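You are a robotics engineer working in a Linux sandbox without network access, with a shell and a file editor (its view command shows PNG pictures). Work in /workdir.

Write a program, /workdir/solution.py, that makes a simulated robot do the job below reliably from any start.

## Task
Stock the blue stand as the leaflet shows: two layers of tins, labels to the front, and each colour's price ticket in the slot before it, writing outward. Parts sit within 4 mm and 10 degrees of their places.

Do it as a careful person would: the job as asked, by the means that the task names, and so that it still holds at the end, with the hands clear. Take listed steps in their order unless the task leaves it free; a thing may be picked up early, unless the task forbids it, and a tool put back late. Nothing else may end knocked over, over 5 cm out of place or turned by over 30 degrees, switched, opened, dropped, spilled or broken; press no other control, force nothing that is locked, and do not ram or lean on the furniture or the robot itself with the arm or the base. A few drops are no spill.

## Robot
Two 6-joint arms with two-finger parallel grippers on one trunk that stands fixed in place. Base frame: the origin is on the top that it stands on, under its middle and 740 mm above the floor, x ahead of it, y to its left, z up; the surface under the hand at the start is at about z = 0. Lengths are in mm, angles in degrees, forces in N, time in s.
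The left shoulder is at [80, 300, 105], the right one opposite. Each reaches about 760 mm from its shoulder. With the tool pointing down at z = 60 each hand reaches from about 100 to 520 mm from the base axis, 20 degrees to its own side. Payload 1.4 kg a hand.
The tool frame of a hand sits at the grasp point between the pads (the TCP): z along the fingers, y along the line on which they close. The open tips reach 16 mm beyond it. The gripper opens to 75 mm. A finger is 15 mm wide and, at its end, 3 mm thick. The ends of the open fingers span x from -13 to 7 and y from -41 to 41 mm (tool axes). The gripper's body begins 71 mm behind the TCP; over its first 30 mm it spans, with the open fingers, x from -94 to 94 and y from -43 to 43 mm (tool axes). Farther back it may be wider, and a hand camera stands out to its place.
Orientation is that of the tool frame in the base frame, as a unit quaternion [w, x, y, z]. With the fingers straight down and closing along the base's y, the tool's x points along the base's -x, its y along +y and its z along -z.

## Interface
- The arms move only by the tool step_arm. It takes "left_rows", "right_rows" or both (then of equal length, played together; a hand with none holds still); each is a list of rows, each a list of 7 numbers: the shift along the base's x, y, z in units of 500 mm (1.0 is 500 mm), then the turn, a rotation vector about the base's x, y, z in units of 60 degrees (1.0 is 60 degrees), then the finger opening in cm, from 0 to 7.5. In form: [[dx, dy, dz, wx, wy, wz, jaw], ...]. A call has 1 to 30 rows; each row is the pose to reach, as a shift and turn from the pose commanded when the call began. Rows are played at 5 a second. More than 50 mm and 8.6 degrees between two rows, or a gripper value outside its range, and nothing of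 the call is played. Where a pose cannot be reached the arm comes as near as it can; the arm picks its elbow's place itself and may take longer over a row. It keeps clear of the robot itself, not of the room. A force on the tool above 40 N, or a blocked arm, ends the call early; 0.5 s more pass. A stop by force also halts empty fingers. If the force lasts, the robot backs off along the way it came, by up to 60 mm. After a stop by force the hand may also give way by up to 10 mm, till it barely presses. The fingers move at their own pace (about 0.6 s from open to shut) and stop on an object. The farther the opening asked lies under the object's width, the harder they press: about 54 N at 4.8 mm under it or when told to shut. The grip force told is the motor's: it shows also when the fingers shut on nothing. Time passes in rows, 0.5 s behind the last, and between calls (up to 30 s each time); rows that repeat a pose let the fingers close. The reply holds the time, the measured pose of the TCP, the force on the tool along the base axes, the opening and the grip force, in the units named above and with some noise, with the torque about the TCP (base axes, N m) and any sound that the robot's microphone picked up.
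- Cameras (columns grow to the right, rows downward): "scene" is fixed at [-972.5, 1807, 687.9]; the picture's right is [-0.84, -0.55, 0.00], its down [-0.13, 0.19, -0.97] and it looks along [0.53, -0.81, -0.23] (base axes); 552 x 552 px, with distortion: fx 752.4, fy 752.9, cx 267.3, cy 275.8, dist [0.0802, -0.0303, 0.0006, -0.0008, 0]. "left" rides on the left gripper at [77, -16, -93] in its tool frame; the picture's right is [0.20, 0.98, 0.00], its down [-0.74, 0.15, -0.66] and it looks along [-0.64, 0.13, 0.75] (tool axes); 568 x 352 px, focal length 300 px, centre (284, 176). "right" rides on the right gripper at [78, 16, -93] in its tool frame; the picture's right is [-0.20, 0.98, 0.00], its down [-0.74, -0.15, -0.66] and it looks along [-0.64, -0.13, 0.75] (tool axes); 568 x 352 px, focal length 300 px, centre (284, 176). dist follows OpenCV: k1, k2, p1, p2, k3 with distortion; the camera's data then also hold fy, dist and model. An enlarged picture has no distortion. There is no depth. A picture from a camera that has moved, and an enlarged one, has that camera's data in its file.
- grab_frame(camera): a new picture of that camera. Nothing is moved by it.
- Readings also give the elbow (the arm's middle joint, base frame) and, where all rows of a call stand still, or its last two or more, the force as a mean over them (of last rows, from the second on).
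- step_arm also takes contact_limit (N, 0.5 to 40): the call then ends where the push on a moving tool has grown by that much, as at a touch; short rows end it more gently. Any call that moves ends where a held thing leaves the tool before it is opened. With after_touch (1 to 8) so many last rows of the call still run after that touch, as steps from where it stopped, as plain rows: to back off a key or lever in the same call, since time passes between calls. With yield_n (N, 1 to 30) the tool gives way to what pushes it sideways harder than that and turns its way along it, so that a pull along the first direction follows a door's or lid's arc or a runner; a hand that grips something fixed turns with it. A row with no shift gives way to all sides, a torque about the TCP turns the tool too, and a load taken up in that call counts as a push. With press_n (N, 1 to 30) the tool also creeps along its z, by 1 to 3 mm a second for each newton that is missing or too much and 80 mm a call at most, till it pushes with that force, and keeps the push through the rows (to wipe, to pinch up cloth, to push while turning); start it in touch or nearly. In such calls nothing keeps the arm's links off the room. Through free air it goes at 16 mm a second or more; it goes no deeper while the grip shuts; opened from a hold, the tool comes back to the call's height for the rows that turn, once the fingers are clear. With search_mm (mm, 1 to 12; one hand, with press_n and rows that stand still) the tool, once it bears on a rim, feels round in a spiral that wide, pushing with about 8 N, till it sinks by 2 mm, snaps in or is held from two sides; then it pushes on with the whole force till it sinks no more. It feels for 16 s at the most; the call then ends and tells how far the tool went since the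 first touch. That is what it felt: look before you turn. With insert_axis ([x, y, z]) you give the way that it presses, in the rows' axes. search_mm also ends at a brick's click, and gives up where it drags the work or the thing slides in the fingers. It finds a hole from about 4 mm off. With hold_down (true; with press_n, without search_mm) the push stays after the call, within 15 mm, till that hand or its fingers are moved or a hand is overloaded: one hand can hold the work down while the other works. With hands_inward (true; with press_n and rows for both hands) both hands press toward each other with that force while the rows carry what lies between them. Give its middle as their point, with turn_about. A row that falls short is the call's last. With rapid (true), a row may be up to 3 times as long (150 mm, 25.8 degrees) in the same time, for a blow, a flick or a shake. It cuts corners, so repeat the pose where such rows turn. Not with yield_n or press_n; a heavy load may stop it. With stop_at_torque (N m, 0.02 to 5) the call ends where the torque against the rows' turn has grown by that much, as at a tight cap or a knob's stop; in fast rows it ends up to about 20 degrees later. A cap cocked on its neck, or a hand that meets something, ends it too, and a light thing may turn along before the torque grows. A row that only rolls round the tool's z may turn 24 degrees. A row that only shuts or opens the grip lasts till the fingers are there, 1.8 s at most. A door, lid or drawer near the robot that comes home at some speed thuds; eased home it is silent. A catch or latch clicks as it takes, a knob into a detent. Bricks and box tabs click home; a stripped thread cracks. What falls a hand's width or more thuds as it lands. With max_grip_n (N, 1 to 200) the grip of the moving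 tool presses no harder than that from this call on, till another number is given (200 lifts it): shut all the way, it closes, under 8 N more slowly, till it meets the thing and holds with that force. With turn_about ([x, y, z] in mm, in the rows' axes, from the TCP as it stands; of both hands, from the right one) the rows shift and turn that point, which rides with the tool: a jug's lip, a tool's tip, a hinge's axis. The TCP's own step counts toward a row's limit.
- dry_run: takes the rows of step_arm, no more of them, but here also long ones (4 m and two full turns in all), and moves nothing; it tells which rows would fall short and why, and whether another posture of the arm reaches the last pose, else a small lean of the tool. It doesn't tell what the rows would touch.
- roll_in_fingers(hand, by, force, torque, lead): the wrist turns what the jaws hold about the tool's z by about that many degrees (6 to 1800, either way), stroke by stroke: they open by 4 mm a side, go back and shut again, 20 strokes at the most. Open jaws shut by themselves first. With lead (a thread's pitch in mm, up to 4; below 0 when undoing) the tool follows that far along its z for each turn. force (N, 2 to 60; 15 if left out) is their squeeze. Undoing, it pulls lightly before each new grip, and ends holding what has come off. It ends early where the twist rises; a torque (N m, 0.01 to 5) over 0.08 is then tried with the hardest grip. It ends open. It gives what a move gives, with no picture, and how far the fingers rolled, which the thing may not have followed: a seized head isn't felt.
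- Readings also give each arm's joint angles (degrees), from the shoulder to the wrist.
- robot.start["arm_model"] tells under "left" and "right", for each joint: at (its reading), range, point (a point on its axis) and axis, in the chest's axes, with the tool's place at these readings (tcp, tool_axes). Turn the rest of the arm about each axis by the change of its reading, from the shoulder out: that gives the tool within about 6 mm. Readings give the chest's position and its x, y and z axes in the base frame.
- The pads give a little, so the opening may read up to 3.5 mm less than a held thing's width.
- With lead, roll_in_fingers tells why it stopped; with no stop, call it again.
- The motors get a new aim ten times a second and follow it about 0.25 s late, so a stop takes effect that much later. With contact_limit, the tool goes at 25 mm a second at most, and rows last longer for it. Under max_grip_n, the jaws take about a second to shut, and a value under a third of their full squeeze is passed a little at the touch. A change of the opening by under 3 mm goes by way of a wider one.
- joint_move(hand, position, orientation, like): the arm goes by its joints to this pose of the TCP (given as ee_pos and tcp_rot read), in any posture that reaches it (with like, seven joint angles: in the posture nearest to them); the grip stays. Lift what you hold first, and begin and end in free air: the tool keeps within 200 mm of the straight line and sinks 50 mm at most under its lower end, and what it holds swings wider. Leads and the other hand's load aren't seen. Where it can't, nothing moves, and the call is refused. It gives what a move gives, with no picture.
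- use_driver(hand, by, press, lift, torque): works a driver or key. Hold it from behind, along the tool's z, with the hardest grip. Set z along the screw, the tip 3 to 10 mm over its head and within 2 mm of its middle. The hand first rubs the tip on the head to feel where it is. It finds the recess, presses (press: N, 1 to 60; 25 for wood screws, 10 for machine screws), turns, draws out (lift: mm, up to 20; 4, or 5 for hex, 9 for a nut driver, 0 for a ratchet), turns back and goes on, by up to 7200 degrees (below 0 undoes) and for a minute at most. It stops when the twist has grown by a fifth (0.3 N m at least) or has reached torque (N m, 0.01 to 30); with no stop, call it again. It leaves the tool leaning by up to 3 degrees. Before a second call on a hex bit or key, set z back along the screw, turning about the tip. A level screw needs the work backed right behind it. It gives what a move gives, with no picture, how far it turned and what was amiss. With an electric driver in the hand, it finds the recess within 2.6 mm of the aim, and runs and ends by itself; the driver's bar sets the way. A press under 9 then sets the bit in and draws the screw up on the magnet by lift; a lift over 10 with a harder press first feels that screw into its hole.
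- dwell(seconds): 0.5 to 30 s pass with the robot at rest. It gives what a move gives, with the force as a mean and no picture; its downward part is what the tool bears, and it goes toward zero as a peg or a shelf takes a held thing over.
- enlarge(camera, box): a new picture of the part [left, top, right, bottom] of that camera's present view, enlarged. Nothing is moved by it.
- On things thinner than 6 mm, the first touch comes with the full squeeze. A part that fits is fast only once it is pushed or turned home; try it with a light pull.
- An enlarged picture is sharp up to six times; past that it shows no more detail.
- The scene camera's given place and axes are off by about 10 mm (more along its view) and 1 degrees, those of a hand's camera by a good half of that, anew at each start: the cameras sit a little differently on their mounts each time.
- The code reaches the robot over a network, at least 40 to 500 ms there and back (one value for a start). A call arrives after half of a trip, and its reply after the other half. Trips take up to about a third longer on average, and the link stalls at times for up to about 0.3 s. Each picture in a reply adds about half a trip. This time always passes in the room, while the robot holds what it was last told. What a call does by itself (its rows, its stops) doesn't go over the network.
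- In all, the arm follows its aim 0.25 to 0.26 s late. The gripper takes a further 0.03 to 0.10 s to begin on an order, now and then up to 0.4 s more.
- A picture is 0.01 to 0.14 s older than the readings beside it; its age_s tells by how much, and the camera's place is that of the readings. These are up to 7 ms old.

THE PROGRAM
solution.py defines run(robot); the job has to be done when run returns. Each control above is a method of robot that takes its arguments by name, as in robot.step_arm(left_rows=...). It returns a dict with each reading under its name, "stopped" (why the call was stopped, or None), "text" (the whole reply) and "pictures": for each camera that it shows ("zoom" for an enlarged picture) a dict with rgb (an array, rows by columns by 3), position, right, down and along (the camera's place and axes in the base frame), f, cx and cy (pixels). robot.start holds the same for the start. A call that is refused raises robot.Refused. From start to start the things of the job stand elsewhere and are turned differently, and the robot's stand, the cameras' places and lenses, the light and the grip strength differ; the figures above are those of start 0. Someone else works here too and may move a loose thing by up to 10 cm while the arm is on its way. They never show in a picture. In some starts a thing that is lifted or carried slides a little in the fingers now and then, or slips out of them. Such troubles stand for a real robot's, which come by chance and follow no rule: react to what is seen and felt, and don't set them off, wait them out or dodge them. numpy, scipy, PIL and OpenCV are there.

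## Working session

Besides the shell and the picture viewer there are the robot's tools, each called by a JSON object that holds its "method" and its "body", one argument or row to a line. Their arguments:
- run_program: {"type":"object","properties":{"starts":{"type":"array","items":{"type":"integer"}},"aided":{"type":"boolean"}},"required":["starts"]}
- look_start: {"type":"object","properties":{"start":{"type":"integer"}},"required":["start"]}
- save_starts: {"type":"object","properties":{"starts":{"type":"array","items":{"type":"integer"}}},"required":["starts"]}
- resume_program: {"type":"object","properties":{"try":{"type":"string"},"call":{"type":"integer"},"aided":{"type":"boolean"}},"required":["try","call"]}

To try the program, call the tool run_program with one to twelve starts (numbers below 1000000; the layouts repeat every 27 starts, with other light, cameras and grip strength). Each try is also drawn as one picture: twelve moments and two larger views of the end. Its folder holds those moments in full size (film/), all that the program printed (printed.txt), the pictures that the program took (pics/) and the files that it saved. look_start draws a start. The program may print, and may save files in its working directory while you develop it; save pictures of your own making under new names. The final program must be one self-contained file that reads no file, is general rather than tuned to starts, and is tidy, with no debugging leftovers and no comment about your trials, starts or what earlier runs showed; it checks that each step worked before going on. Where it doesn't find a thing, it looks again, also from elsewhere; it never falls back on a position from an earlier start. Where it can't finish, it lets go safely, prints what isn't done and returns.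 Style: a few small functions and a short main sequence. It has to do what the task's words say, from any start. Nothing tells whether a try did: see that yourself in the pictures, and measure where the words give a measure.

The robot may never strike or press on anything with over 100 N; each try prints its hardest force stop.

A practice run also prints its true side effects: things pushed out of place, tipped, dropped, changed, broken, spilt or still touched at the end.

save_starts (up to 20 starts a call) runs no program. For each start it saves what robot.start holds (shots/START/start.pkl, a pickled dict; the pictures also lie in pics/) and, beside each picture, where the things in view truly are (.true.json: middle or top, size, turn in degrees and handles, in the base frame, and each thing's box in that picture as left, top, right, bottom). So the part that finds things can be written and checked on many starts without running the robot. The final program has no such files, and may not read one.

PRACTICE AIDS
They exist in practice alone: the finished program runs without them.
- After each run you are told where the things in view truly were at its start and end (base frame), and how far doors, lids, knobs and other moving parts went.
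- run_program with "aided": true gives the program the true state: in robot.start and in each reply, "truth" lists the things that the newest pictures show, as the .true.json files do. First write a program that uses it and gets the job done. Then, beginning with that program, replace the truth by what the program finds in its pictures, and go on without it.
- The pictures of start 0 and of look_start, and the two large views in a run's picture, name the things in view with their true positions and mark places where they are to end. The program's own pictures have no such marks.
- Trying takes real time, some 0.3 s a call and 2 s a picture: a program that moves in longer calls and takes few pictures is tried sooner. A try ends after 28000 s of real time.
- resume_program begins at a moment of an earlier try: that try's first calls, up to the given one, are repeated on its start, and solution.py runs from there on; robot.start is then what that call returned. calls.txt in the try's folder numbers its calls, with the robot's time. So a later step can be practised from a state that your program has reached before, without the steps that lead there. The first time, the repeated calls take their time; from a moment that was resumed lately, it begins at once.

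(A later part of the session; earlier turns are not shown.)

{"method": "run_program", "body": {
  "starts": [351,354,356,359,363,364,365,366,368,370,372,375],
  "aided": true
}}

```text
start 351: the program ran to its end; ended at 2621 s after 1207 calls; force stops 0; side effects: none; picture: runs/029_start351/film.png
truly, at the start (base frame, mm): sardine tin middle [209.0, -417.0, 48.0], turned -124.0 degrees; sardine tin middle [226.0, 406.0, 48.0], turned -68.0 degrees; sardine tin middle [359.0, -499.0, 48.0], turned -111.0 degrees; sardine tin middle [368.0, 318.0, 48.0], turned -32.0 degrees; price ticket middle [156.0, -61.0, 29.0], turned -72.0 degrees; chili sardine tin middle [285.0, -374.0, 48.0], turned -112.0 degrees; chili sardine tin middle [210.0, -334.0, 48.0], turned -117.0 degrees; chili sardine tin middle [285.0, -458.0, 48.0], turned -20.0 degrees; chili sardine tin middle [220.0, 241.0, 48.0], turned -45.0 degrees; price ticket middle [94.0, 128.0, 29.0], turned -72.0 degrees; corned beef tin middle [368.0, 235.0, 48.0], turned -151.0 degrees; corned beef tin middle [293.0, 279.0, 48.0], turned -100.0 degrees; corned beef tin middle [375.0, 400.0, 48.0], turned -86.0 degrees; price ticket middle [188.0, -156.0, 29.0], turned -72.0 degrees; meat loaf tin middle [357.0, -331.0, 48.0], turned -56.0 degrees; meat loaf tin middle [299.0, 362.0, 48.0], turned -107.0 degrees
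truly, at the end (base frame, mm): sardine tin middle [308.0, 145.0, 62.0], turned -90.0 degrees; sardine tin middle [310.0, 88.0, 149.0], turned -90.0 degrees; sardine tin middle [309.0, 88.0, 62.0], turned -89.0 degrees; sardine tin middle [311.0, 144.0, 149.0], turned -90.0 degrees; price ticket middle [237.0, 117.0, 31.0], turned -90.0 degrees; chili sardine tin middle [310.0, 34.0, 62.0], turned -90.0 degrees; chili sardine tin middle [310.0, -22.0, 149.0], turned -90.0 degrees; chili sardine tin middle [309.0, -21.0, 62.0], turned -89.0 degrees; chili sardine tin middle [310.0, 33.0, 149.0], turned -89.0 degrees; price ticket middle [236.0, 5.0, 31.0], turned -90.0 degrees; corned beef tin middle [310.0, -134.0, 149.0], turned -90.0 degrees; corned beef tin middle [310.0, -78.0, 149.0], turned -90.0 degrees; corned beef tin middle [309.0, -78.0, 62.0], turned -89.0 degrees; corned beef tin middle [309.0, -134.0, 62.0], turned -90.0 degrees; price ticket middle [237.0, -106.0, 31.0], turned -90.0 degrees; meat loaf tin middle [310.0, -245.0, 149.0], turned -90.0 degrees
take: it slipped out of the fingers
take: it slipped out of the fingers
take: it slipped out of the fingers
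leave: the tin does not get down
leave: it slipped out of the fingers
take: something is in the way
take: something is in the way
leave: it slipped out of the fingers
stopped: the orange ticket at y -166, z 30 cannot be placed
not done: orange ticket at y -166, z 30

start 354: the program ran to its end; ended at 2419 s after 989 calls; force stops 0; side effects: none; picture: runs/029_start354/film.png
truly, at the start (base frame, mm): sardine tin middle [226.0, -320.0, 48.0], turned -125.0 degrees; sardine tin middle [265.0, 495.0, 48.0], turned -62.0 degrees; sardine tin middle [374.0, -404.0, 48.0], turned -112.0 degrees; sardine tin middle [416.0, 423.0, 48.0], turned -25.0 degrees; price ticket middle [131.0, -1.0, 29.0], turned -107.0 degrees; chili sardine tin middle [302.0, -278.0, 48.0], turned -113.0 degrees; chili sardine tin middle [228.0, -237.0, 48.0], turned -118.0 degrees; chili sardine tin middle [301.0, -362.0, 48.0], turned -21.0 degrees; price ticket middle [190.0, 190.0, 29.0], turned -107.0 degrees; corned beef tin middle [424.0, 340.0, 48.0], turned -145.0 degrees; corned beef tin middle [226.0, -402.0, 48.0], turned -111.0 degrees; corned beef tin middle [345.0, 376.0, 48.0], turned -94.0 degrees; corned beef tin middle [413.0, 505.0, 48.0], turned -80.0 degrees; price ticket middle [102.0, -96.0, 29.0], turned -107.0 degrees; meat loaf tin middle [376.0, -236.0, 48.0], turned -57.0 degrees; meat loaf tin middle [342.0, 459.0, 48.0], turned -101.0 degrees
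truly, at the end (base frame, mm): sardine tin middle [309.0, 243.0, 62.0], turned -91.0 degrees; sardine tin middle [309.0, 188.0, 62.0], turned -90.0 degrees; sardine tin middle [309.0, 189.0, 149.0], turned -89.0 degrees; sardine tin middle [310.0, 245.0, 149.0], turned -90.0 degrees; price ticket middle [131.0, -1.0, 29.0], turned -107.0 degrees; chili sardine tin middle [308.0, 78.0, 62.0], turned -90.0 degrees; chili sardine tin middle [310.0, 134.0, 149.0], turned -90.0 degrees; chili sardine tin middle [309.0, 133.0, 62.0], turned -90.0 degrees; chili sardine tin middle [401.0, 649.0, 27.0], turned -46.0 degrees; price ticket middle [190.0, 190.0, 29.0], turned -107.0 degrees; corned beef tin middle [310.0, -34.0, 149.0], turned -89.0 degrees; corned beef tin middle [310.0, 23.0, 149.0], turned -90.0 degrees; corned beef tin middle [309.0, 23.0, 62.0], turned -90.0 degrees; corned beef tin middle [309.0, -34.0, 62.0], turned -90.0 degrees; price ticket middle [102.0, -96.0, 29.0], turned -107.0 degrees; meat loaf tin middle [310.0, -145.0, 149.0], turned -90.0 degrees
take: it slipped out of the fingers
take: it slipped out of the fingers
take: it slipped out of the fingers
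leave: it slipped out of the fingers
take: it slipped out of the fingers
leave: it slipped out of the fingers
stopped: the red tin at y 27, z 149 cannot be placed
not done: red tin at y 27, z 149
not done: green ticket at y 166, z 30
not done: red ticket at y 55, z 30
not done: yellow ticket at y -55, z 30
not done: orange ticket at y -166, z 30

start 356: the program ran to its end; ended at 3287 s after 1247 calls; force stops 0; side effects: none; picture: runs/029_start356/film.png
truly, at the start (base frame, mm): sardine tin middle [234.0, -322.0, 48.0], turned -122.0 degrees; sardine tin middle [251.0, 495.0, 48.0], turned -68.0 degrees; sardine tin middle [386.0, -399.0, 48.0], turned -109.0 degrees; sardine tin middle [394.0, 409.0, 48.0], turned -31.0 degrees; price ticket middle [124.0, -8.0, 29.0], turned -107.0 degrees; chili sardine tin middle [308.0, -277.0, 48.0], turned -110.0 degrees; chili sardine tin middle [232.0, -239.0, 48.0], turned -115.0 degrees; chili sardine tin middle [311.0, -360.0, 48.0], turned -18.0 degrees; chili sardine tin middle [245.0, 330.0, 48.0], turned -45.0 degrees; price ticket middle [181.0, 183.0, 29.0], turned -107.0 degrees; corned beef tin middle [394.0, 325.0, 48.0], turned -151.0 degrees; corned beef tin middle [238.0, -404.0, 48.0], turned -108.0 degrees; corned beef tin middle [319.0, 369.0, 48.0], turned -99.0 degrees; corned beef tin middle [399.0, 491.0, 48.0], turned -86.0 degrees; price ticket middle [95.0, -103.0, 29.0], turned -107.0 degrees; meat loaf tin middle [379.0, -231.0, 48.0], turned -54.0 degrees
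truly, at the end (base frame, mm): sardine tin middle [311.0, 245.0, 62.0], turned -91.0 degrees; sardine tin middle [310.0, 245.0, 149.0], turned -91.0 degrees; sardine tin middle [309.0, 189.0, 62.0], turned -89.0 degrees; sardine tin middle [309.0, 189.0, 149.0], turned -89.0 degrees; price ticket middle [186.0, -13.0, 2.0], turned -107.0 degrees; chili sardine tin middle [309.0, 78.0, 149.0], turned -90.0 degrees; chili sardine tin middle [311.0, 134.0, 149.0], turned -89.0 degrees; price ticket middle [236.0, 106.0, 31.0], turned -90.0 degrees; corned beef tin middle [312.0, -33.0, 149.0], turned -90.0 degrees; corned beef tin middle [310.0, 22.0, 62.0], turned -90.0 degrees; corned beef tin middle [309.0, -33.0, 62.0], turned -89.0 degrees; price ticket middle [237.0, -5.0, 31.0], turned -90.0 degrees; meat loaf tin middle [310.0, -144.0, 149.0], turned -90.0 degrees; meat loaf tin middle [311.0, -144.0, 62.0], turned -90.0 degrees; meat loaf tin middle [309.0, -89.0, 62.0], turned -90.0 degrees; meat loaf tin middle [311.0, -89.0, 149.0], turned -90.0 degrees
take: it slipped out of the fingers
take: it slipped out of the fingers
take: the grip missed
stopped: the orange ticket at y -166, z 30 cannot be placed
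not done: green ticket at y 166, z 30
not done: orange ticket at y -166, z 30

start 359: the program ran to its end; ended at 1668 s after 836 calls; force stops 0; side effects: none; picture: runs/029_start359/film.png
truly, at the start (base frame, mm): sardine tin middle [215.0, -528.0, 48.0], turned -124.0 degrees; sardine tin middle [294.0, 316.0, 48.0], turned -64.0 degrees; sardine tin middle [442.0, 238.0, 48.0], turned -28.0 degrees; price ticket middle [188.0, -100.0, 29.0], turned -96.0 degrees; chili sardine tin middle [216.0, -445.0, 48.0], turned -117.0 degrees; chili sardine tin middle [291.0, -569.0, 48.0], turned -20.0 degrees; chili sardine tin middle [299.0, 150.0, 48.0], turned -41.0 degrees; price ticket middle [209.0, 98.0, 29.0], turned -96.0 degrees; corned beef tin middle [448.0, 154.0, 48.0], turned -147.0 degrees; corned beef tin middle [216.0, -610.0, 48.0], turned -110.0 degrees; corned beef tin middle [370.0, 194.0, 48.0], turned -96.0 degrees; corned beef tin middle [443.0, 320.0, 48.0], turned -82.0 degrees; price ticket middle [177.0, -199.0, 29.0], turned -96.0 degrees; meat loaf tin middle [363.0, -442.0, 48.0], turned -56.0 degrees; meat loaf tin middle [370.0, 277.0, 48.0], turned -103.0 degrees; meat loaf tin middle [296.0, 235.0, 48.0], turned -73.0 degrees
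truly, at the end (base frame, mm): sardine tin middle [309.0, 44.0, 62.0], turned -90.0 degrees; sardine tin middle [309.0, -12.0, 149.0], turned -90.0 degrees; sardine tin middle [311.0, -11.0, 62.0], turned -89.0 degrees; sardine tin middle [311.0, 45.0, 149.0], turned -90.0 degrees; price ticket middle [237.0, 18.0, 31.0], turned -90.0 degrees; chili sardine tin middle [309.0, -122.0, 62.0], turned -90.0 degrees; chili sardine tin middle [310.0, -122.0, 149.0], turned -90.0 degrees; chili sardine tin middle [310.0, -66.0, 62.0], turned -90.0 degrees; chili sardine tin middle [311.0, -66.0, 149.0], turned -90.0 degrees; price ticket middle [236.0, -94.0, 31.0], turned -90.0 degrees; corned beef tin middle [311.0, -234.0, 149.0], turned -90.0 degrees; corned beef tin middle [310.0, -178.0, 149.0], turned -90.0 degrees; corned beef tin middle [309.0, -178.0, 62.0], turned -89.0 degrees; corned beef tin middle [309.0, -233.0, 62.0], turned -89.0 degrees; price ticket middle [237.0, -206.0, 31.0], turned -90.0 degrees; meat loaf tin middle [310.0, -345.0, 149.0], turned -90.0 degrees
leave: it slipped out of the fingers
leave: it slipped out of the fingers
leave: the tin does not get down
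leave: it slipped out of the fingers
take: it slipped out of the fingers

start 363: the program ran to its end; ended at 3467 s after 1466 calls; force stops 0; side effects: none; picture: runs/029_start363/film.png
truly, at the start (base frame, mm): sardine tin middle [219.0, -517.0, 48.0], turned -123.0 degrees; sardine tin middle [188.0, 309.0, 48.0], turned -67.0 degrees; sardine tin middle [370.0, -595.0, 48.0], turned -110.0 degrees; sardine tin middle [333.0, 225.0, 48.0], turned -30.0 degrees; price ticket middle [176.0, -218.0, 29.0], turned -93.0 degrees; chili sardine tin middle [218.0, -433.0, 48.0], turned -116.0 degrees; chili sardine tin middle [296.0, -556.0, 48.0], turned -19.0 degrees; chili sardine tin middle [186.0, 144.0, 48.0], turned -44.0 degrees; price ticket middle [185.0, -19.0, 29.0], turned -93.0 degrees; corned beef tin middle [334.0, 141.0, 48.0], turned -150.0 degrees; corned beef tin middle [222.0, -598.0, 48.0], turned -109.0 degrees; corned beef tin middle [259.0, 184.0, 48.0], turned -98.0 degrees; corned beef tin middle [337.0, 307.0, 48.0], turned -85.0 degrees; price ticket middle [172.0, -318.0, 29.0], turned -93.0 degrees; meat loaf tin middle [366.0, -427.0, 48.0], turned -55.0 degrees; meat loaf tin middle [262.0, 267.0, 48.0], turned -106.0 degrees
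truly, at the end (base frame, mm): sardine tin middle [309.0, -10.0, 149.0], turned -90.0 degrees; sardine tin middle [311.0, 45.0, 149.0], turned -89.0 degrees; sardine tin middle [310.0, -11.0, 62.0], turned -91.0 degrees; sardine tin middle [311.0, 47.0, 62.0], turned -90.0 degrees; price ticket middle [237.0, 15.0, 31.0], turned -90.0 degrees; chili sardine tin middle [308.0, -68.0, 62.0], turned -88.0 degrees; chili sardine tin middle [311.0, -66.0, 149.0], turned -90.0 degrees; chili sardine tin middle [309.0, -123.0, 62.0], turned -90.0 degrees; chili sardine tin middle [311.0, -123.0, 149.0], turned -90.0 degrees; price ticket middle [200.0, -24.0, 13.0], turned -92.0 degrees; corned beef tin middle [311.0, -233.0, 149.0], turned -90.0 degrees; corned beef tin middle [311.0, -177.0, 149.0], turned -90.0 degrees; corned beef tin middle [309.0, -178.0, 62.0], turned -90.0 degrees; corned beef tin middle [309.0, -233.0, 62.0], turned -89.0 degrees; price ticket middle [237.0, -205.0, 31.0], turned -90.0 degrees; meat loaf tin middle [310.0, -289.0, 149.0], turned -89.0 degrees
take: it slipped out of the fingers
take: it slipped out of the fingers
leave: it slipped out of the fingers
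leave: it slipped out of the fingers
leave: it slipped out of the fingers
leave: it slipped out of the fingers
leave: it slipped out of the fingers
stopped: the orange ticket at y -166, z 30 cannot be placed
not done: red ticket at y 55, z 30
not done: orange ticket at y -166, z 30

start 364: the program ran to its end; ended at 2532 s after 1206 calls; force stops 0; side effects: none; picture: runs/029_start364/film.png
truly, at the start (base frame, mm): sardine tin middle [220.0, -474.0, 48.0], turned -120.0 degrees; sardine tin middle [240.0, 350.0, 48.0], turned -69.0 degrees; sardine tin middle [375.0, -543.0, 48.0], turned -106.0 degrees; sardine tin middle [381.0, 260.0, 48.0], turned -33.0 degrees; price ticket middle [157.0, -123.0, 29.0], turned -87.0 degrees; chili sardine tin middle [292.0, -425.0, 48.0], turned -108.0 degrees; chili sardine tin middle [214.0, -391.0, 48.0], turned -112.0 degrees; chili sardine tin middle [298.0, -508.0, 48.0], turned -16.0 degrees; chili sardine tin middle [231.0, 185.0, 48.0], turned -47.0 degrees; price ticket middle [147.0, 76.0, 29.0], turned -87.0 degrees; corned beef tin middle [379.0, 176.0, 48.0], turned -152.0 degrees; corned beef tin middle [227.0, -555.0, 48.0], turned -105.0 degrees; corned beef tin middle [305.0, 222.0, 48.0], turned -101.0 degrees; corned beef tin middle [389.0, 341.0, 48.0], turned -87.0 degrees; price ticket middle [162.0, -223.0, 29.0], turned -87.0 degrees; meat loaf tin middle [361.0, -376.0, 48.0], turned -52.0 degrees
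truly, at the end (base frame, mm): sardine tin middle [309.0, 93.0, 62.0], turned -91.0 degrees; sardine tin middle [310.0, 39.0, 149.0], turned -90.0 degrees; sardine tin middle [308.0, 38.0, 62.0], turned -89.0 degrees; sardine tin middle [310.0, 94.0, 149.0], turned -90.0 degrees; price ticket middle [237.0, 66.0, 31.0], turned -90.0 degrees; chili sardine tin middle [310.0, -16.0, 62.0], turned -89.0 degrees; chili sardine tin middle [310.0, -72.0, 149.0], turned -90.0 degrees; chili sardine tin middle [310.0, -71.0, 62.0], turned -90.0 degrees; chili sardine tin middle [310.0, -16.0, 149.0], turned -90.0 degrees; price ticket middle [200.0, -47.0, 2.0], turned -86.0 degrees; corned beef tin middle [310.0, -183.0, 149.0], turned -90.0 degrees; corned beef tin middle [310.0, -127.0, 149.0], turned -89.0 degrees; corned beef tin middle [309.0, -128.0, 62.0], turned -89.0 degrees; price ticket middle [237.0, -157.0, 31.0], turned -90.0 degrees; meat loaf tin middle [310.0, -239.0, 149.0], turned -90.0 degrees; meat loaf tin middle [310.0, -294.0, 62.0], turned -90.0 degrees
take: it slipped out of the fingers
take: it slipped out of the fingers
leave: it slipped out of the fingers
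leave: it slipped out of the fingers
stopped: the red ticket at y 55, z 30 cannot be placed
not done: red ticket at y 55, z 30

start 365: the program ran to its end; ended at 3866 s after 1559 calls; force stops 0; side effects: none; picture: runs/029_start365/film.png
truly, at the start (base frame, mm): sardine tin middle [186.0, -405.0, 48.0], turned -132.0 degrees; sardine tin middle [343.0, 399.0, 48.0], turned -68.0 degrees; sardine tin middle [324.0, -505.0, 48.0], turned -118.0 degrees; sardine tin middle [486.0, 312.0, 48.0], turned -31.0 degrees; price ticket middle [175.0, -107.0, 29.0], turned -93.0 degrees; chili sardine tin middle [266.0, -372.0, 48.0], turned -119.0 degrees; chili sardine tin middle [197.0, -322.0, 48.0], turned -124.0 degrees; chili sardine tin middle [255.0, -455.0, 48.0], turned -27.0 degrees; chili sardine tin middle [337.0, 233.0, 48.0], turned -45.0 degrees; price ticket middle [186.0, 92.0, 29.0], turned -93.0 degrees; corned beef tin middle [486.0, 228.0, 48.0], turned -151.0 degrees; corned beef tin middle [176.0, -486.0, 48.0], turned -117.0 degrees; corned beef tin middle [411.0, 272.0, 48.0], turned -99.0 degrees; corned beef tin middle [491.0, 394.0, 48.0], turned -86.0 degrees; price ticket middle [170.0, -207.0, 29.0], turned -93.0 degrees; meat loaf tin middle [343.0, -338.0, 48.0], turned -63.0 degrees
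truly, at the end (base frame, mm): sardine tin middle [309.0, 89.0, 62.0], turned -90.0 degrees; sardine tin middle [310.0, 143.0, 149.0], turned -91.0 degrees; sardine tin middle [310.0, 145.0, 62.0], turned -89.0 degrees; sardine tin middle [310.0, 89.0, 149.0], turned -89.0 degrees; price ticket middle [175.0, -107.0, 29.0], turned -93.0 degrees; chili sardine tin middle [309.0, -22.0, 149.0], turned -90.0 degrees; chili sardine tin middle [310.0, -22.0, 62.0], turned -90.0 degrees; chili sardine tin middle [308.0, 34.0, 62.0], turned -90.0 degrees; chili sardine tin middle [311.0, 33.0, 149.0], turned -90.0 degrees; price ticket middle [186.0, 92.0, 29.0], turned -93.0 degrees; corned beef tin middle [309.0, -133.0, 149.0], turned -90.0 degrees; corned beef tin middle [309.0, -77.0, 62.0], turned -90.0 degrees; corned beef tin middle [428.0, 112.0, 27.0], turned -178.0 degrees; corned beef tin middle [311.0, -132.0, 62.0], turned -89.0 degrees; price ticket middle [170.0, -207.0, 29.0], turned -93.0 degrees; meat loaf tin middle [309.0, -244.0, 62.0], turned -90.0 degrees
leave: it slipped out of the fingers
leave: it slipped out of the fingers
take: it slipped out of the fingers
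leave: it slipped out of the fingers
take: something is in the way
take: something is in the way
take: something is in the way
take: something is in the way
take: it slipped out of the fingers
leave: it slipped out of the fingers
leave: it slipped out of the fingers
stopped: the orange tin at y -138, z 149 cannot be placed
not done: yellow tin at y -27, z 149
not done: orange tin at y -138, z 149
not done: green ticket at y 166, z 30
not done: red ticket at y 55, z 30
not done: yellow ticket at y -55, z 30
not done: orange ticket at y -166, z 30

start 366: the program ran to its end; ended at 4630 s after 1973 calls; force stops 1, the hardest at 40 N; side effects: row yellow was dropped, not set down; row yellow was dropped, not set down; row red was dropped, not set down; row teal was dropped, not set down; picture: runs/029_start366/film.png
truly, at the start (base frame, mm): sardine tin middle [202.0, -522.0, 48.0], turned -121.0 degrees; sardine tin middle [207.0, 315.0, 48.0], turned -65.0 degrees; sardine tin middle [356.0, -594.0, 48.0], turned -107.0 degrees; sardine tin middle [353.0, 234.0, 48.0], turned -29.0 degrees; price ticket middle [174.0, -172.0, 29.0], turned -93.0 degrees; chili sardine tin middle [275.0, -474.0, 48.0], turned -109.0 degrees; chili sardine tin middle [198.0, -439.0, 48.0], turned -113.0 degrees; chili sardine tin middle [280.0, -558.0, 48.0], turned -17.0 degrees; chili sardine tin middle [207.0, 150.0, 48.0], turned -43.0 degrees; price ticket middle [185.0, 27.0, 29.0], turned -93.0 degrees; corned beef tin middle [356.0, 150.0, 48.0], turned -148.0 degrees; corned beef tin middle [208.0, -603.0, 48.0], turned -106.0 degrees; corned beef tin middle [279.0, 191.0, 48.0], turned -97.0 degrees; corned beef tin middle [355.0, 316.0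, 48.0], turned -84.0 degrees; price ticket middle [169.0, -271.0, 29.0], turned -93.0 degrees; meat loaf tin middle [345.0, -427.0, 48.0], turned -53.0 degrees
truly, at the end (base frame, mm): sardine tin middle [310.0, 45.0, 149.0], turned -90.0 degrees; sardine tin middle [311.0, -12.0, 149.0], turned -89.0 degrees; sardine tin middle [309.0, 44.0, 62.0], turned -90.0 degrees; sardine tin middle [308.0, -11.0, 62.0], turned -90.0 degrees; price ticket middle [237.0, 16.0, 31.0], turned -90.0 degrees; chili sardine tin middle [310.0, -122.0, 62.0], turned -90.0 degrees; chili sardine tin middle [310.0, -66.0, 62.0], turned -90.0 degrees; chili sardine tin middle [311.0, -67.0, 149.0], turned -91.0 degrees; chili sardine tin middle [311.0, -122.0, 149.0], turned -90.0 degrees; price ticket middle [236.0, -95.0, 31.0], turned -90.0 degrees; corned beef tin middle [309.0, -178.0, 62.0], turned -89.0 degrees; corned beef tin middle [311.0, -234.0, 149.0], turned -90.0 degrees; corned beef tin middle [309.0, -177.0, 149.0], turned -90.0 degrees; corned beef tin middle [310.0, -234.0, 62.0], turned -90.0 degrees; price ticket middle [258.0, -264.0, 24.0], turned -91.0 degrees; meat loaf tin middle [310.0, -288.0, 149.0], turned -90.0 degrees
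leave: it slipped out of the fingers
leave: it slipped out of the fingers
leave: it slipped out of the fingers
take: something is in the way
take: something is in the way
take: it slipped out of the fingers
leave: it slipped out of the fingers
take: it slipped out of the fingers
leave: the ticket does not go into its slot
leave: the ticket does not go into its slot
leave: the ticket does not go into its slot
search: row 1 steps farther than a row can; nothing moved
leave: the ticket does not go into its slot
leave: stopped in row 10 (right hand): the force on the tool passed its limit at 40 N (the readings are from after the stop); the commanded pose is now the measured one
leave: the ticket does not go into its slot
leave: the ticket does not go into its slot
leave: the ticket does not go into its slot
leave: it slipped out of the fingers
leave: it slipped out of the fingers
stopped: the yellow ticket at y -55, z 30 cannot be placed
not done: yellow ticket at y -55, z 30
not done: orange ticket at y -166, z 30

start 368: the program ran to its end; ended at 1476 s after 720 calls; force stops 0; side effects: none; picture: runs/029_start368/film.png
truly, at the start (base frame, mm): sardine tin middle [190.0, -419.0, 48.0], turned -126.0 degrees; sardine tin middle [232.0, 407.0, 48.0], turned -65.0 degrees; sardine tin middle [338.0, -504.0, 48.0], turned -112.0 degrees; sardine tin middle [378.0, 327.0, 48.0], turned -29.0 degrees; price ticket middle [173.0, -103.0, 29.0], turned -80.0 degrees; chili sardine tin middle [266.0, -378.0, 48.0], turned -113.0 degrees; chili sardine tin middle [192.0, -336.0, 48.0], turned -118.0 degrees; chili sardine tin middle [264.0, -461.0, 48.0], turned -21.0 degrees; chili sardine tin middle [233.0, 242.0, 48.0], turned -43.0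 degrees; price ticket middle [140.0, 93.0, 29.0], turned -80.0 degrees; corned beef tin middle [381.0, 243.0, 48.0], turned -148.0 degrees; corned beef tin middle [189.0, -501.0, 48.0], turned -111.0 degrees; corned beef tin middle [305.0, 284.0, 48.0], turned -97.0 degrees; corned beef tin middle [380.0, 409.0, 48.0], turned -83.0 degrees; price ticket middle [190.0, -202.0, 29.0], turned -80.0 degrees; meat loaf tin middle [340.0, -336.0, 48.0], turned -57.0 degrees
truly, at the end (base frame, mm): sardine tin middle [310.0, 146.0, 62.0], turned -90.0 degrees; sardine tin middle [311.0, 89.0, 149.0], turned -90.0 degrees; sardine tin middle [310.0, 88.0, 62.0], turned -89.0 degrees; sardine tin middle [310.0, 144.0, 149.0], turned -90.0 degrees; price ticket middle [236.0, 116.0, 31.0], turned -90.0 degrees; chili sardine tin middle [309.0, -22.0, 62.0], turned -89.0 degrees; chili sardine tin middle [310.0, 32.0, 149.0], turned -90.0 degrees; chili sardine tin middle [309.0, 34.0, 62.0], turned -90.0 degrees; chili sardine tin middle [311.0, -22.0, 149.0], turned -89.0 degrees; price ticket middle [237.0, 5.0, 31.0], turned -90.0 degrees; corned beef tin middle [311.0, -77.0, 149.0], turned -89.0 degrees; corned beef tin middle [311.0, -133.0, 149.0], turned -90.0 degrees; price ticket middle [237.0, -104.0, 31.0], turned -90.0 degrees; meat loaf tin middle [311.0, -245.0, 149.0], turned -90.0 degrees; meat loaf tin middle [310.0, -244.0, 62.0], turned -90.0 degrees; meat loaf tin middle [311.0, -188.0, 62.0], turned -89.0 degrees
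leave: it slipped out of the fingers
leave: it slipped out of the fingers

start 370: the program ran to its end; ended at 2180 s after 914 calls; force stops 0; side effects: none; picture: runs/029_start370/film.png
truly, at the start (base frame, mm): sardine tin middle [176.0, -421.0, 48.0], turned -124.0 degrees; sardine tin middle [218.0, 411.0, 48.0], turned -63.0 degrees; sardine tin middle [326.0, -503.0, 48.0], turned -111.0 degrees; sardine tin middle [367.0, 335.0, 48.0], turned -27.0 degrees; price ticket middle [148.0, -104.0, 29.0], turned -87.0 degrees; chili sardine tin middle [251.0, -378.0, 48.0], turned -112.0 degrees; chili sardine tin middle [176.0, -338.0, 48.0], turned -117.0 degrees; chili sardine tin middle [251.0, -462.0, 48.0], turned -20.0 degrees; chili sardine tin middle [225.0, 246.0, 48.0], turned -41.0 degrees; price ticket middle [137.0, 94.0, 29.0], turned -87.0 degrees; corned beef tin middle [373.0, 252.0, 48.0], turned -146.0 degrees; corned beef tin middle [177.0, -503.0, 48.0], turned -110.0 degrees; corned beef tin middle [295.0, 290.0, 48.0], turned -95.0 degrees; corned beef tin middle [367.0, 417.0, 48.0], turned -82.0 degrees; price ticket middle [153.0, -204.0, 29.0], turned -87.0 degrees; meat loaf tin middle [324.0, -335.0, 48.0], turned -56.0 degrees
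truly, at the end (base frame, mm): sardine tin middle [311.0, 143.0, 62.0], turned -90.0 degrees; sardine tin middle [310.0, 88.0, 62.0], turned -88.0 degrees; sardine tin middle [309.0, 89.0, 149.0], turned -89.0 degrees; sardine tin middle [310.0, 144.0, 149.0], turned -90.0 degrees; price ticket middle [238.0, 117.0, 31.0], turned -90.0 degrees; chili sardine tin middle [310.0, 33.0, 62.0], turned -90.0 degrees; chili sardine tin middle [310.0, -23.0, 149.0], turned -90.0 degrees; chili sardine tin middle [309.0, -23.0, 62.0], turned -90.0 degrees; chili sardine tin middle [310.0, 33.0, 149.0], turned -90.0 degrees; price ticket middle [237.0, 6.0, 31.0], turned -90.0 degrees; corned beef tin middle [310.0, -133.0, 149.0], turned -90.0 degrees; corned beef tin middle [310.0, -77.0, 149.0], turned -90.0 degrees; corned beef tin middle [308.0, -78.0, 62.0], turned -89.0 degrees; corned beef tin middle [309.0, -135.0, 62.0], turned -89.0 degrees; price ticket middle [236.0, -105.0, 31.0], turned -90.0 degrees; meat loaf tin middle [310.0, -245.0, 149.0], turned -90.0 degrees
leave: the tin does not get down
take: it slipped out of the fingers
take: it slipped out of the fingers
take: it slipped out of the fingers
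stopped: the orange ticket at y -166, z 30 cannot be placed
not done: orange ticket at y -166, z 30

start 372: the program ran to its end; ended at 921 s after 429 calls; force stops 0; side effects: none; picture: runs/029_start372/film.png
truly, at the start (base frame, mm): sardine tin middle [206.0, -423.0, 48.0], turned -124.0 degrees; sardine tin middle [195.0, 388.0, 48.0], turned -58.0 degrees; sardine tin middle [356.0, -504.0, 48.0], turned -110.0 degrees; sardine tin middle [350.0, 327.0, 48.0], turned -21.0 degrees; price ticket middle [161.0, -81.0, 29.0], turned -93.0 degrees; chili sardine tin middle [282.0, -379.0, 48.0], turned -112.0 degrees; chili sardine tin middle [206.0, -340.0, 48.0], turned -116.0 degrees; chili sardine tin middle [282.0, -463.0, 48.0], turned -20.0 degrees; price ticket middle [171.0, 118.0, 29.0], turned -93.0 degrees; corned beef tin middle [365.0, 245.0, 48.0], turned -141.0 degrees; corned beef tin middle [208.0, -505.0, 48.0], turned -109.0 degrees; corned beef tin middle [284.0, 275.0, 48.0], turned -89.0 degrees; corned beef tin middle [342.0, 409.0, 48.0], turned -76.0 degrees; price ticket middle [157.0, -180.0, 29.0], turned -93.0 degrees; meat loaf tin middle [354.0, -336.0, 48.0], turned -56.0 degrees; meat loaf tin middle [274.0, 358.0, 48.0], turned -97.0 degrees
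truly, at the end (base frame, mm): sardine tin middle [26.0, -523.0, 27.0], turned -127.0 degrees; sardine tin middle [311.0, 89.0, 62.0], turned -90.0 degrees; sardine tin middle [310.0, 146.0, 62.0], turned -90.0 degrees; sardine tin middle [350.0, 327.0, 48.0], turned -21.0 degrees; price ticket middle [161.0, -81.0, 29.0], turned -93.0 degrees; chili sardine tin middle [282.0, -379.0, 48.0], turned -112.0 degrees; chili sardine tin middle [206.0, -340.0, 48.0], turned -116.0 degrees; chili sardine tin middle [284.0, -464.0, 48.0], turned -20.0 degrees; chili sardine tin middle [218.0, 224.0, 48.0], turned -35.0 degrees; price ticket middle [171.0, 118.0, 29.0], turned -93.0 degrees; corned beef tin middle [368.0, 245.0, 48.0], turned -141.0 degrees; corned beef tin middle [287.0, 254.0, 48.0], turned -89.0 degrees; corned beef tin middle [310.0, -132.0, 62.0], turned -90.0 degrees; price ticket middle [157.0, -180.0, 29.0], turned -93.0 degrees; meat loaf tin middle [354.0, -336.0, 48.0], turned -56.0 degrees; meat loaf tin middle [310.0, -244.0, 62.0], turned -90.0 degrees
take: it slipped out of the fingers
leave: it slipped out of the fingers
take: it slipped out of the fingers
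leave: the tin does not get down
leave: it slipped out of the fingers
elf.NAME == other.NAME and self.kind != other.kind else 40)
                     ^^^^^^^^^^
AttributeError: 'NoneType' object has no attribute 'pose'

start 375: the program ran to its end; ended at 1943 s after 863 calls; force stops 0; side effects: none; picture: runs/029_start375/film.png
truly, at the start (base frame, mm): sardine tin middle [148.0, -507.0, 48.0], turned -126.0 degrees; sardine tin middle [211.0, 316.0, 48.0], turned -66.0 degrees; sardine tin middle [294.0, -594.0, 48.0], turned -113.0 degrees; sardine tin middle [356.0, 233.0, 48.0], turned -30.0 degrees; price ticket middle [194.0, -165.0, 29.0], turned -89.0 degrees; chili sardine tin middle [225.0, -467.0, 48.0], turned -114.0 degrees; chili sardine tin middle [210.0, 151.0, 48.0], turned -44.0 degrees; price ticket middle [190.0, 34.0, 29.0], turned -89.0 degrees; corned beef tin middle [359.0, 149.0, 48.0], turned -149.0 degrees; corned beef tin middle [146.0, -589.0, 48.0], turned -112.0 degrees; corned beef tin middle [283.0, 191.0, 48.0], turned -98.0 degrees; corned beef tin middle [360.0, 315.0, 48.0], turned -84.0 degrees; price ticket middle [196.0, -264.0, 29.0], turned -89.0 degrees; meat loaf tin middle [299.0, -426.0, 48.0], turned -58.0 degrees; meat loaf tin middle [286.0, 274.0, 48.0], turned -105.0 degrees; meat loaf tin middle [210.0, 235.0, 48.0], turned -75.0 degrees
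truly, at the end (base frame, mm): sardine tin middle [308.0, 46.0, 62.0], turned -89.0 degrees; sardine tin middle [310.0, -11.0, 149.0], turned -89.0 degrees; sardine tin middle [310.0, -10.0, 62.0], turned -89.0 degrees; sardine tin middle [310.0, 45.0, 149.0], turned -89.0 degrees; price ticket middle [209.0, -12.0, 14.0], turned -90.0 degrees; chili sardine tin middle [309.0, -67.0, 62.0], turned -89.0 degrees; chili sardine tin middle [310.0, -121.0, 149.0], turned -90.0 degrees; chili sardine tin middle [311.0, -122.0, 62.0], turned -90.0 degrees; chili sardine tin middle [310.0, -67.0, 149.0], turned -90.0 degrees; price ticket middle [237.0, -96.0, 31.0], turned -90.0 degrees; corned beef tin middle [310.0, -177.0, 149.0], turned -90.0 degrees; corned beef tin middle [308.0, -179.0, 62.0], turned -90.0 degrees; corned beef tin middle [310.0, -233.0, 149.0], turned -90.0 degrees; corned beef tin middle [309.0, -233.0, 62.0], turned -90.0 degrees; price ticket middle [236.0, -204.0, 31.0], turned -90.0 degrees; meat loaf tin middle [311.0, -345.0, 62.0], turned -90.0 degrees
leave: it slipped out of the fingers
stopped: the green ticket at y 166, z 30 cannot be placed
not done: green ticket at y 166, z 30
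```

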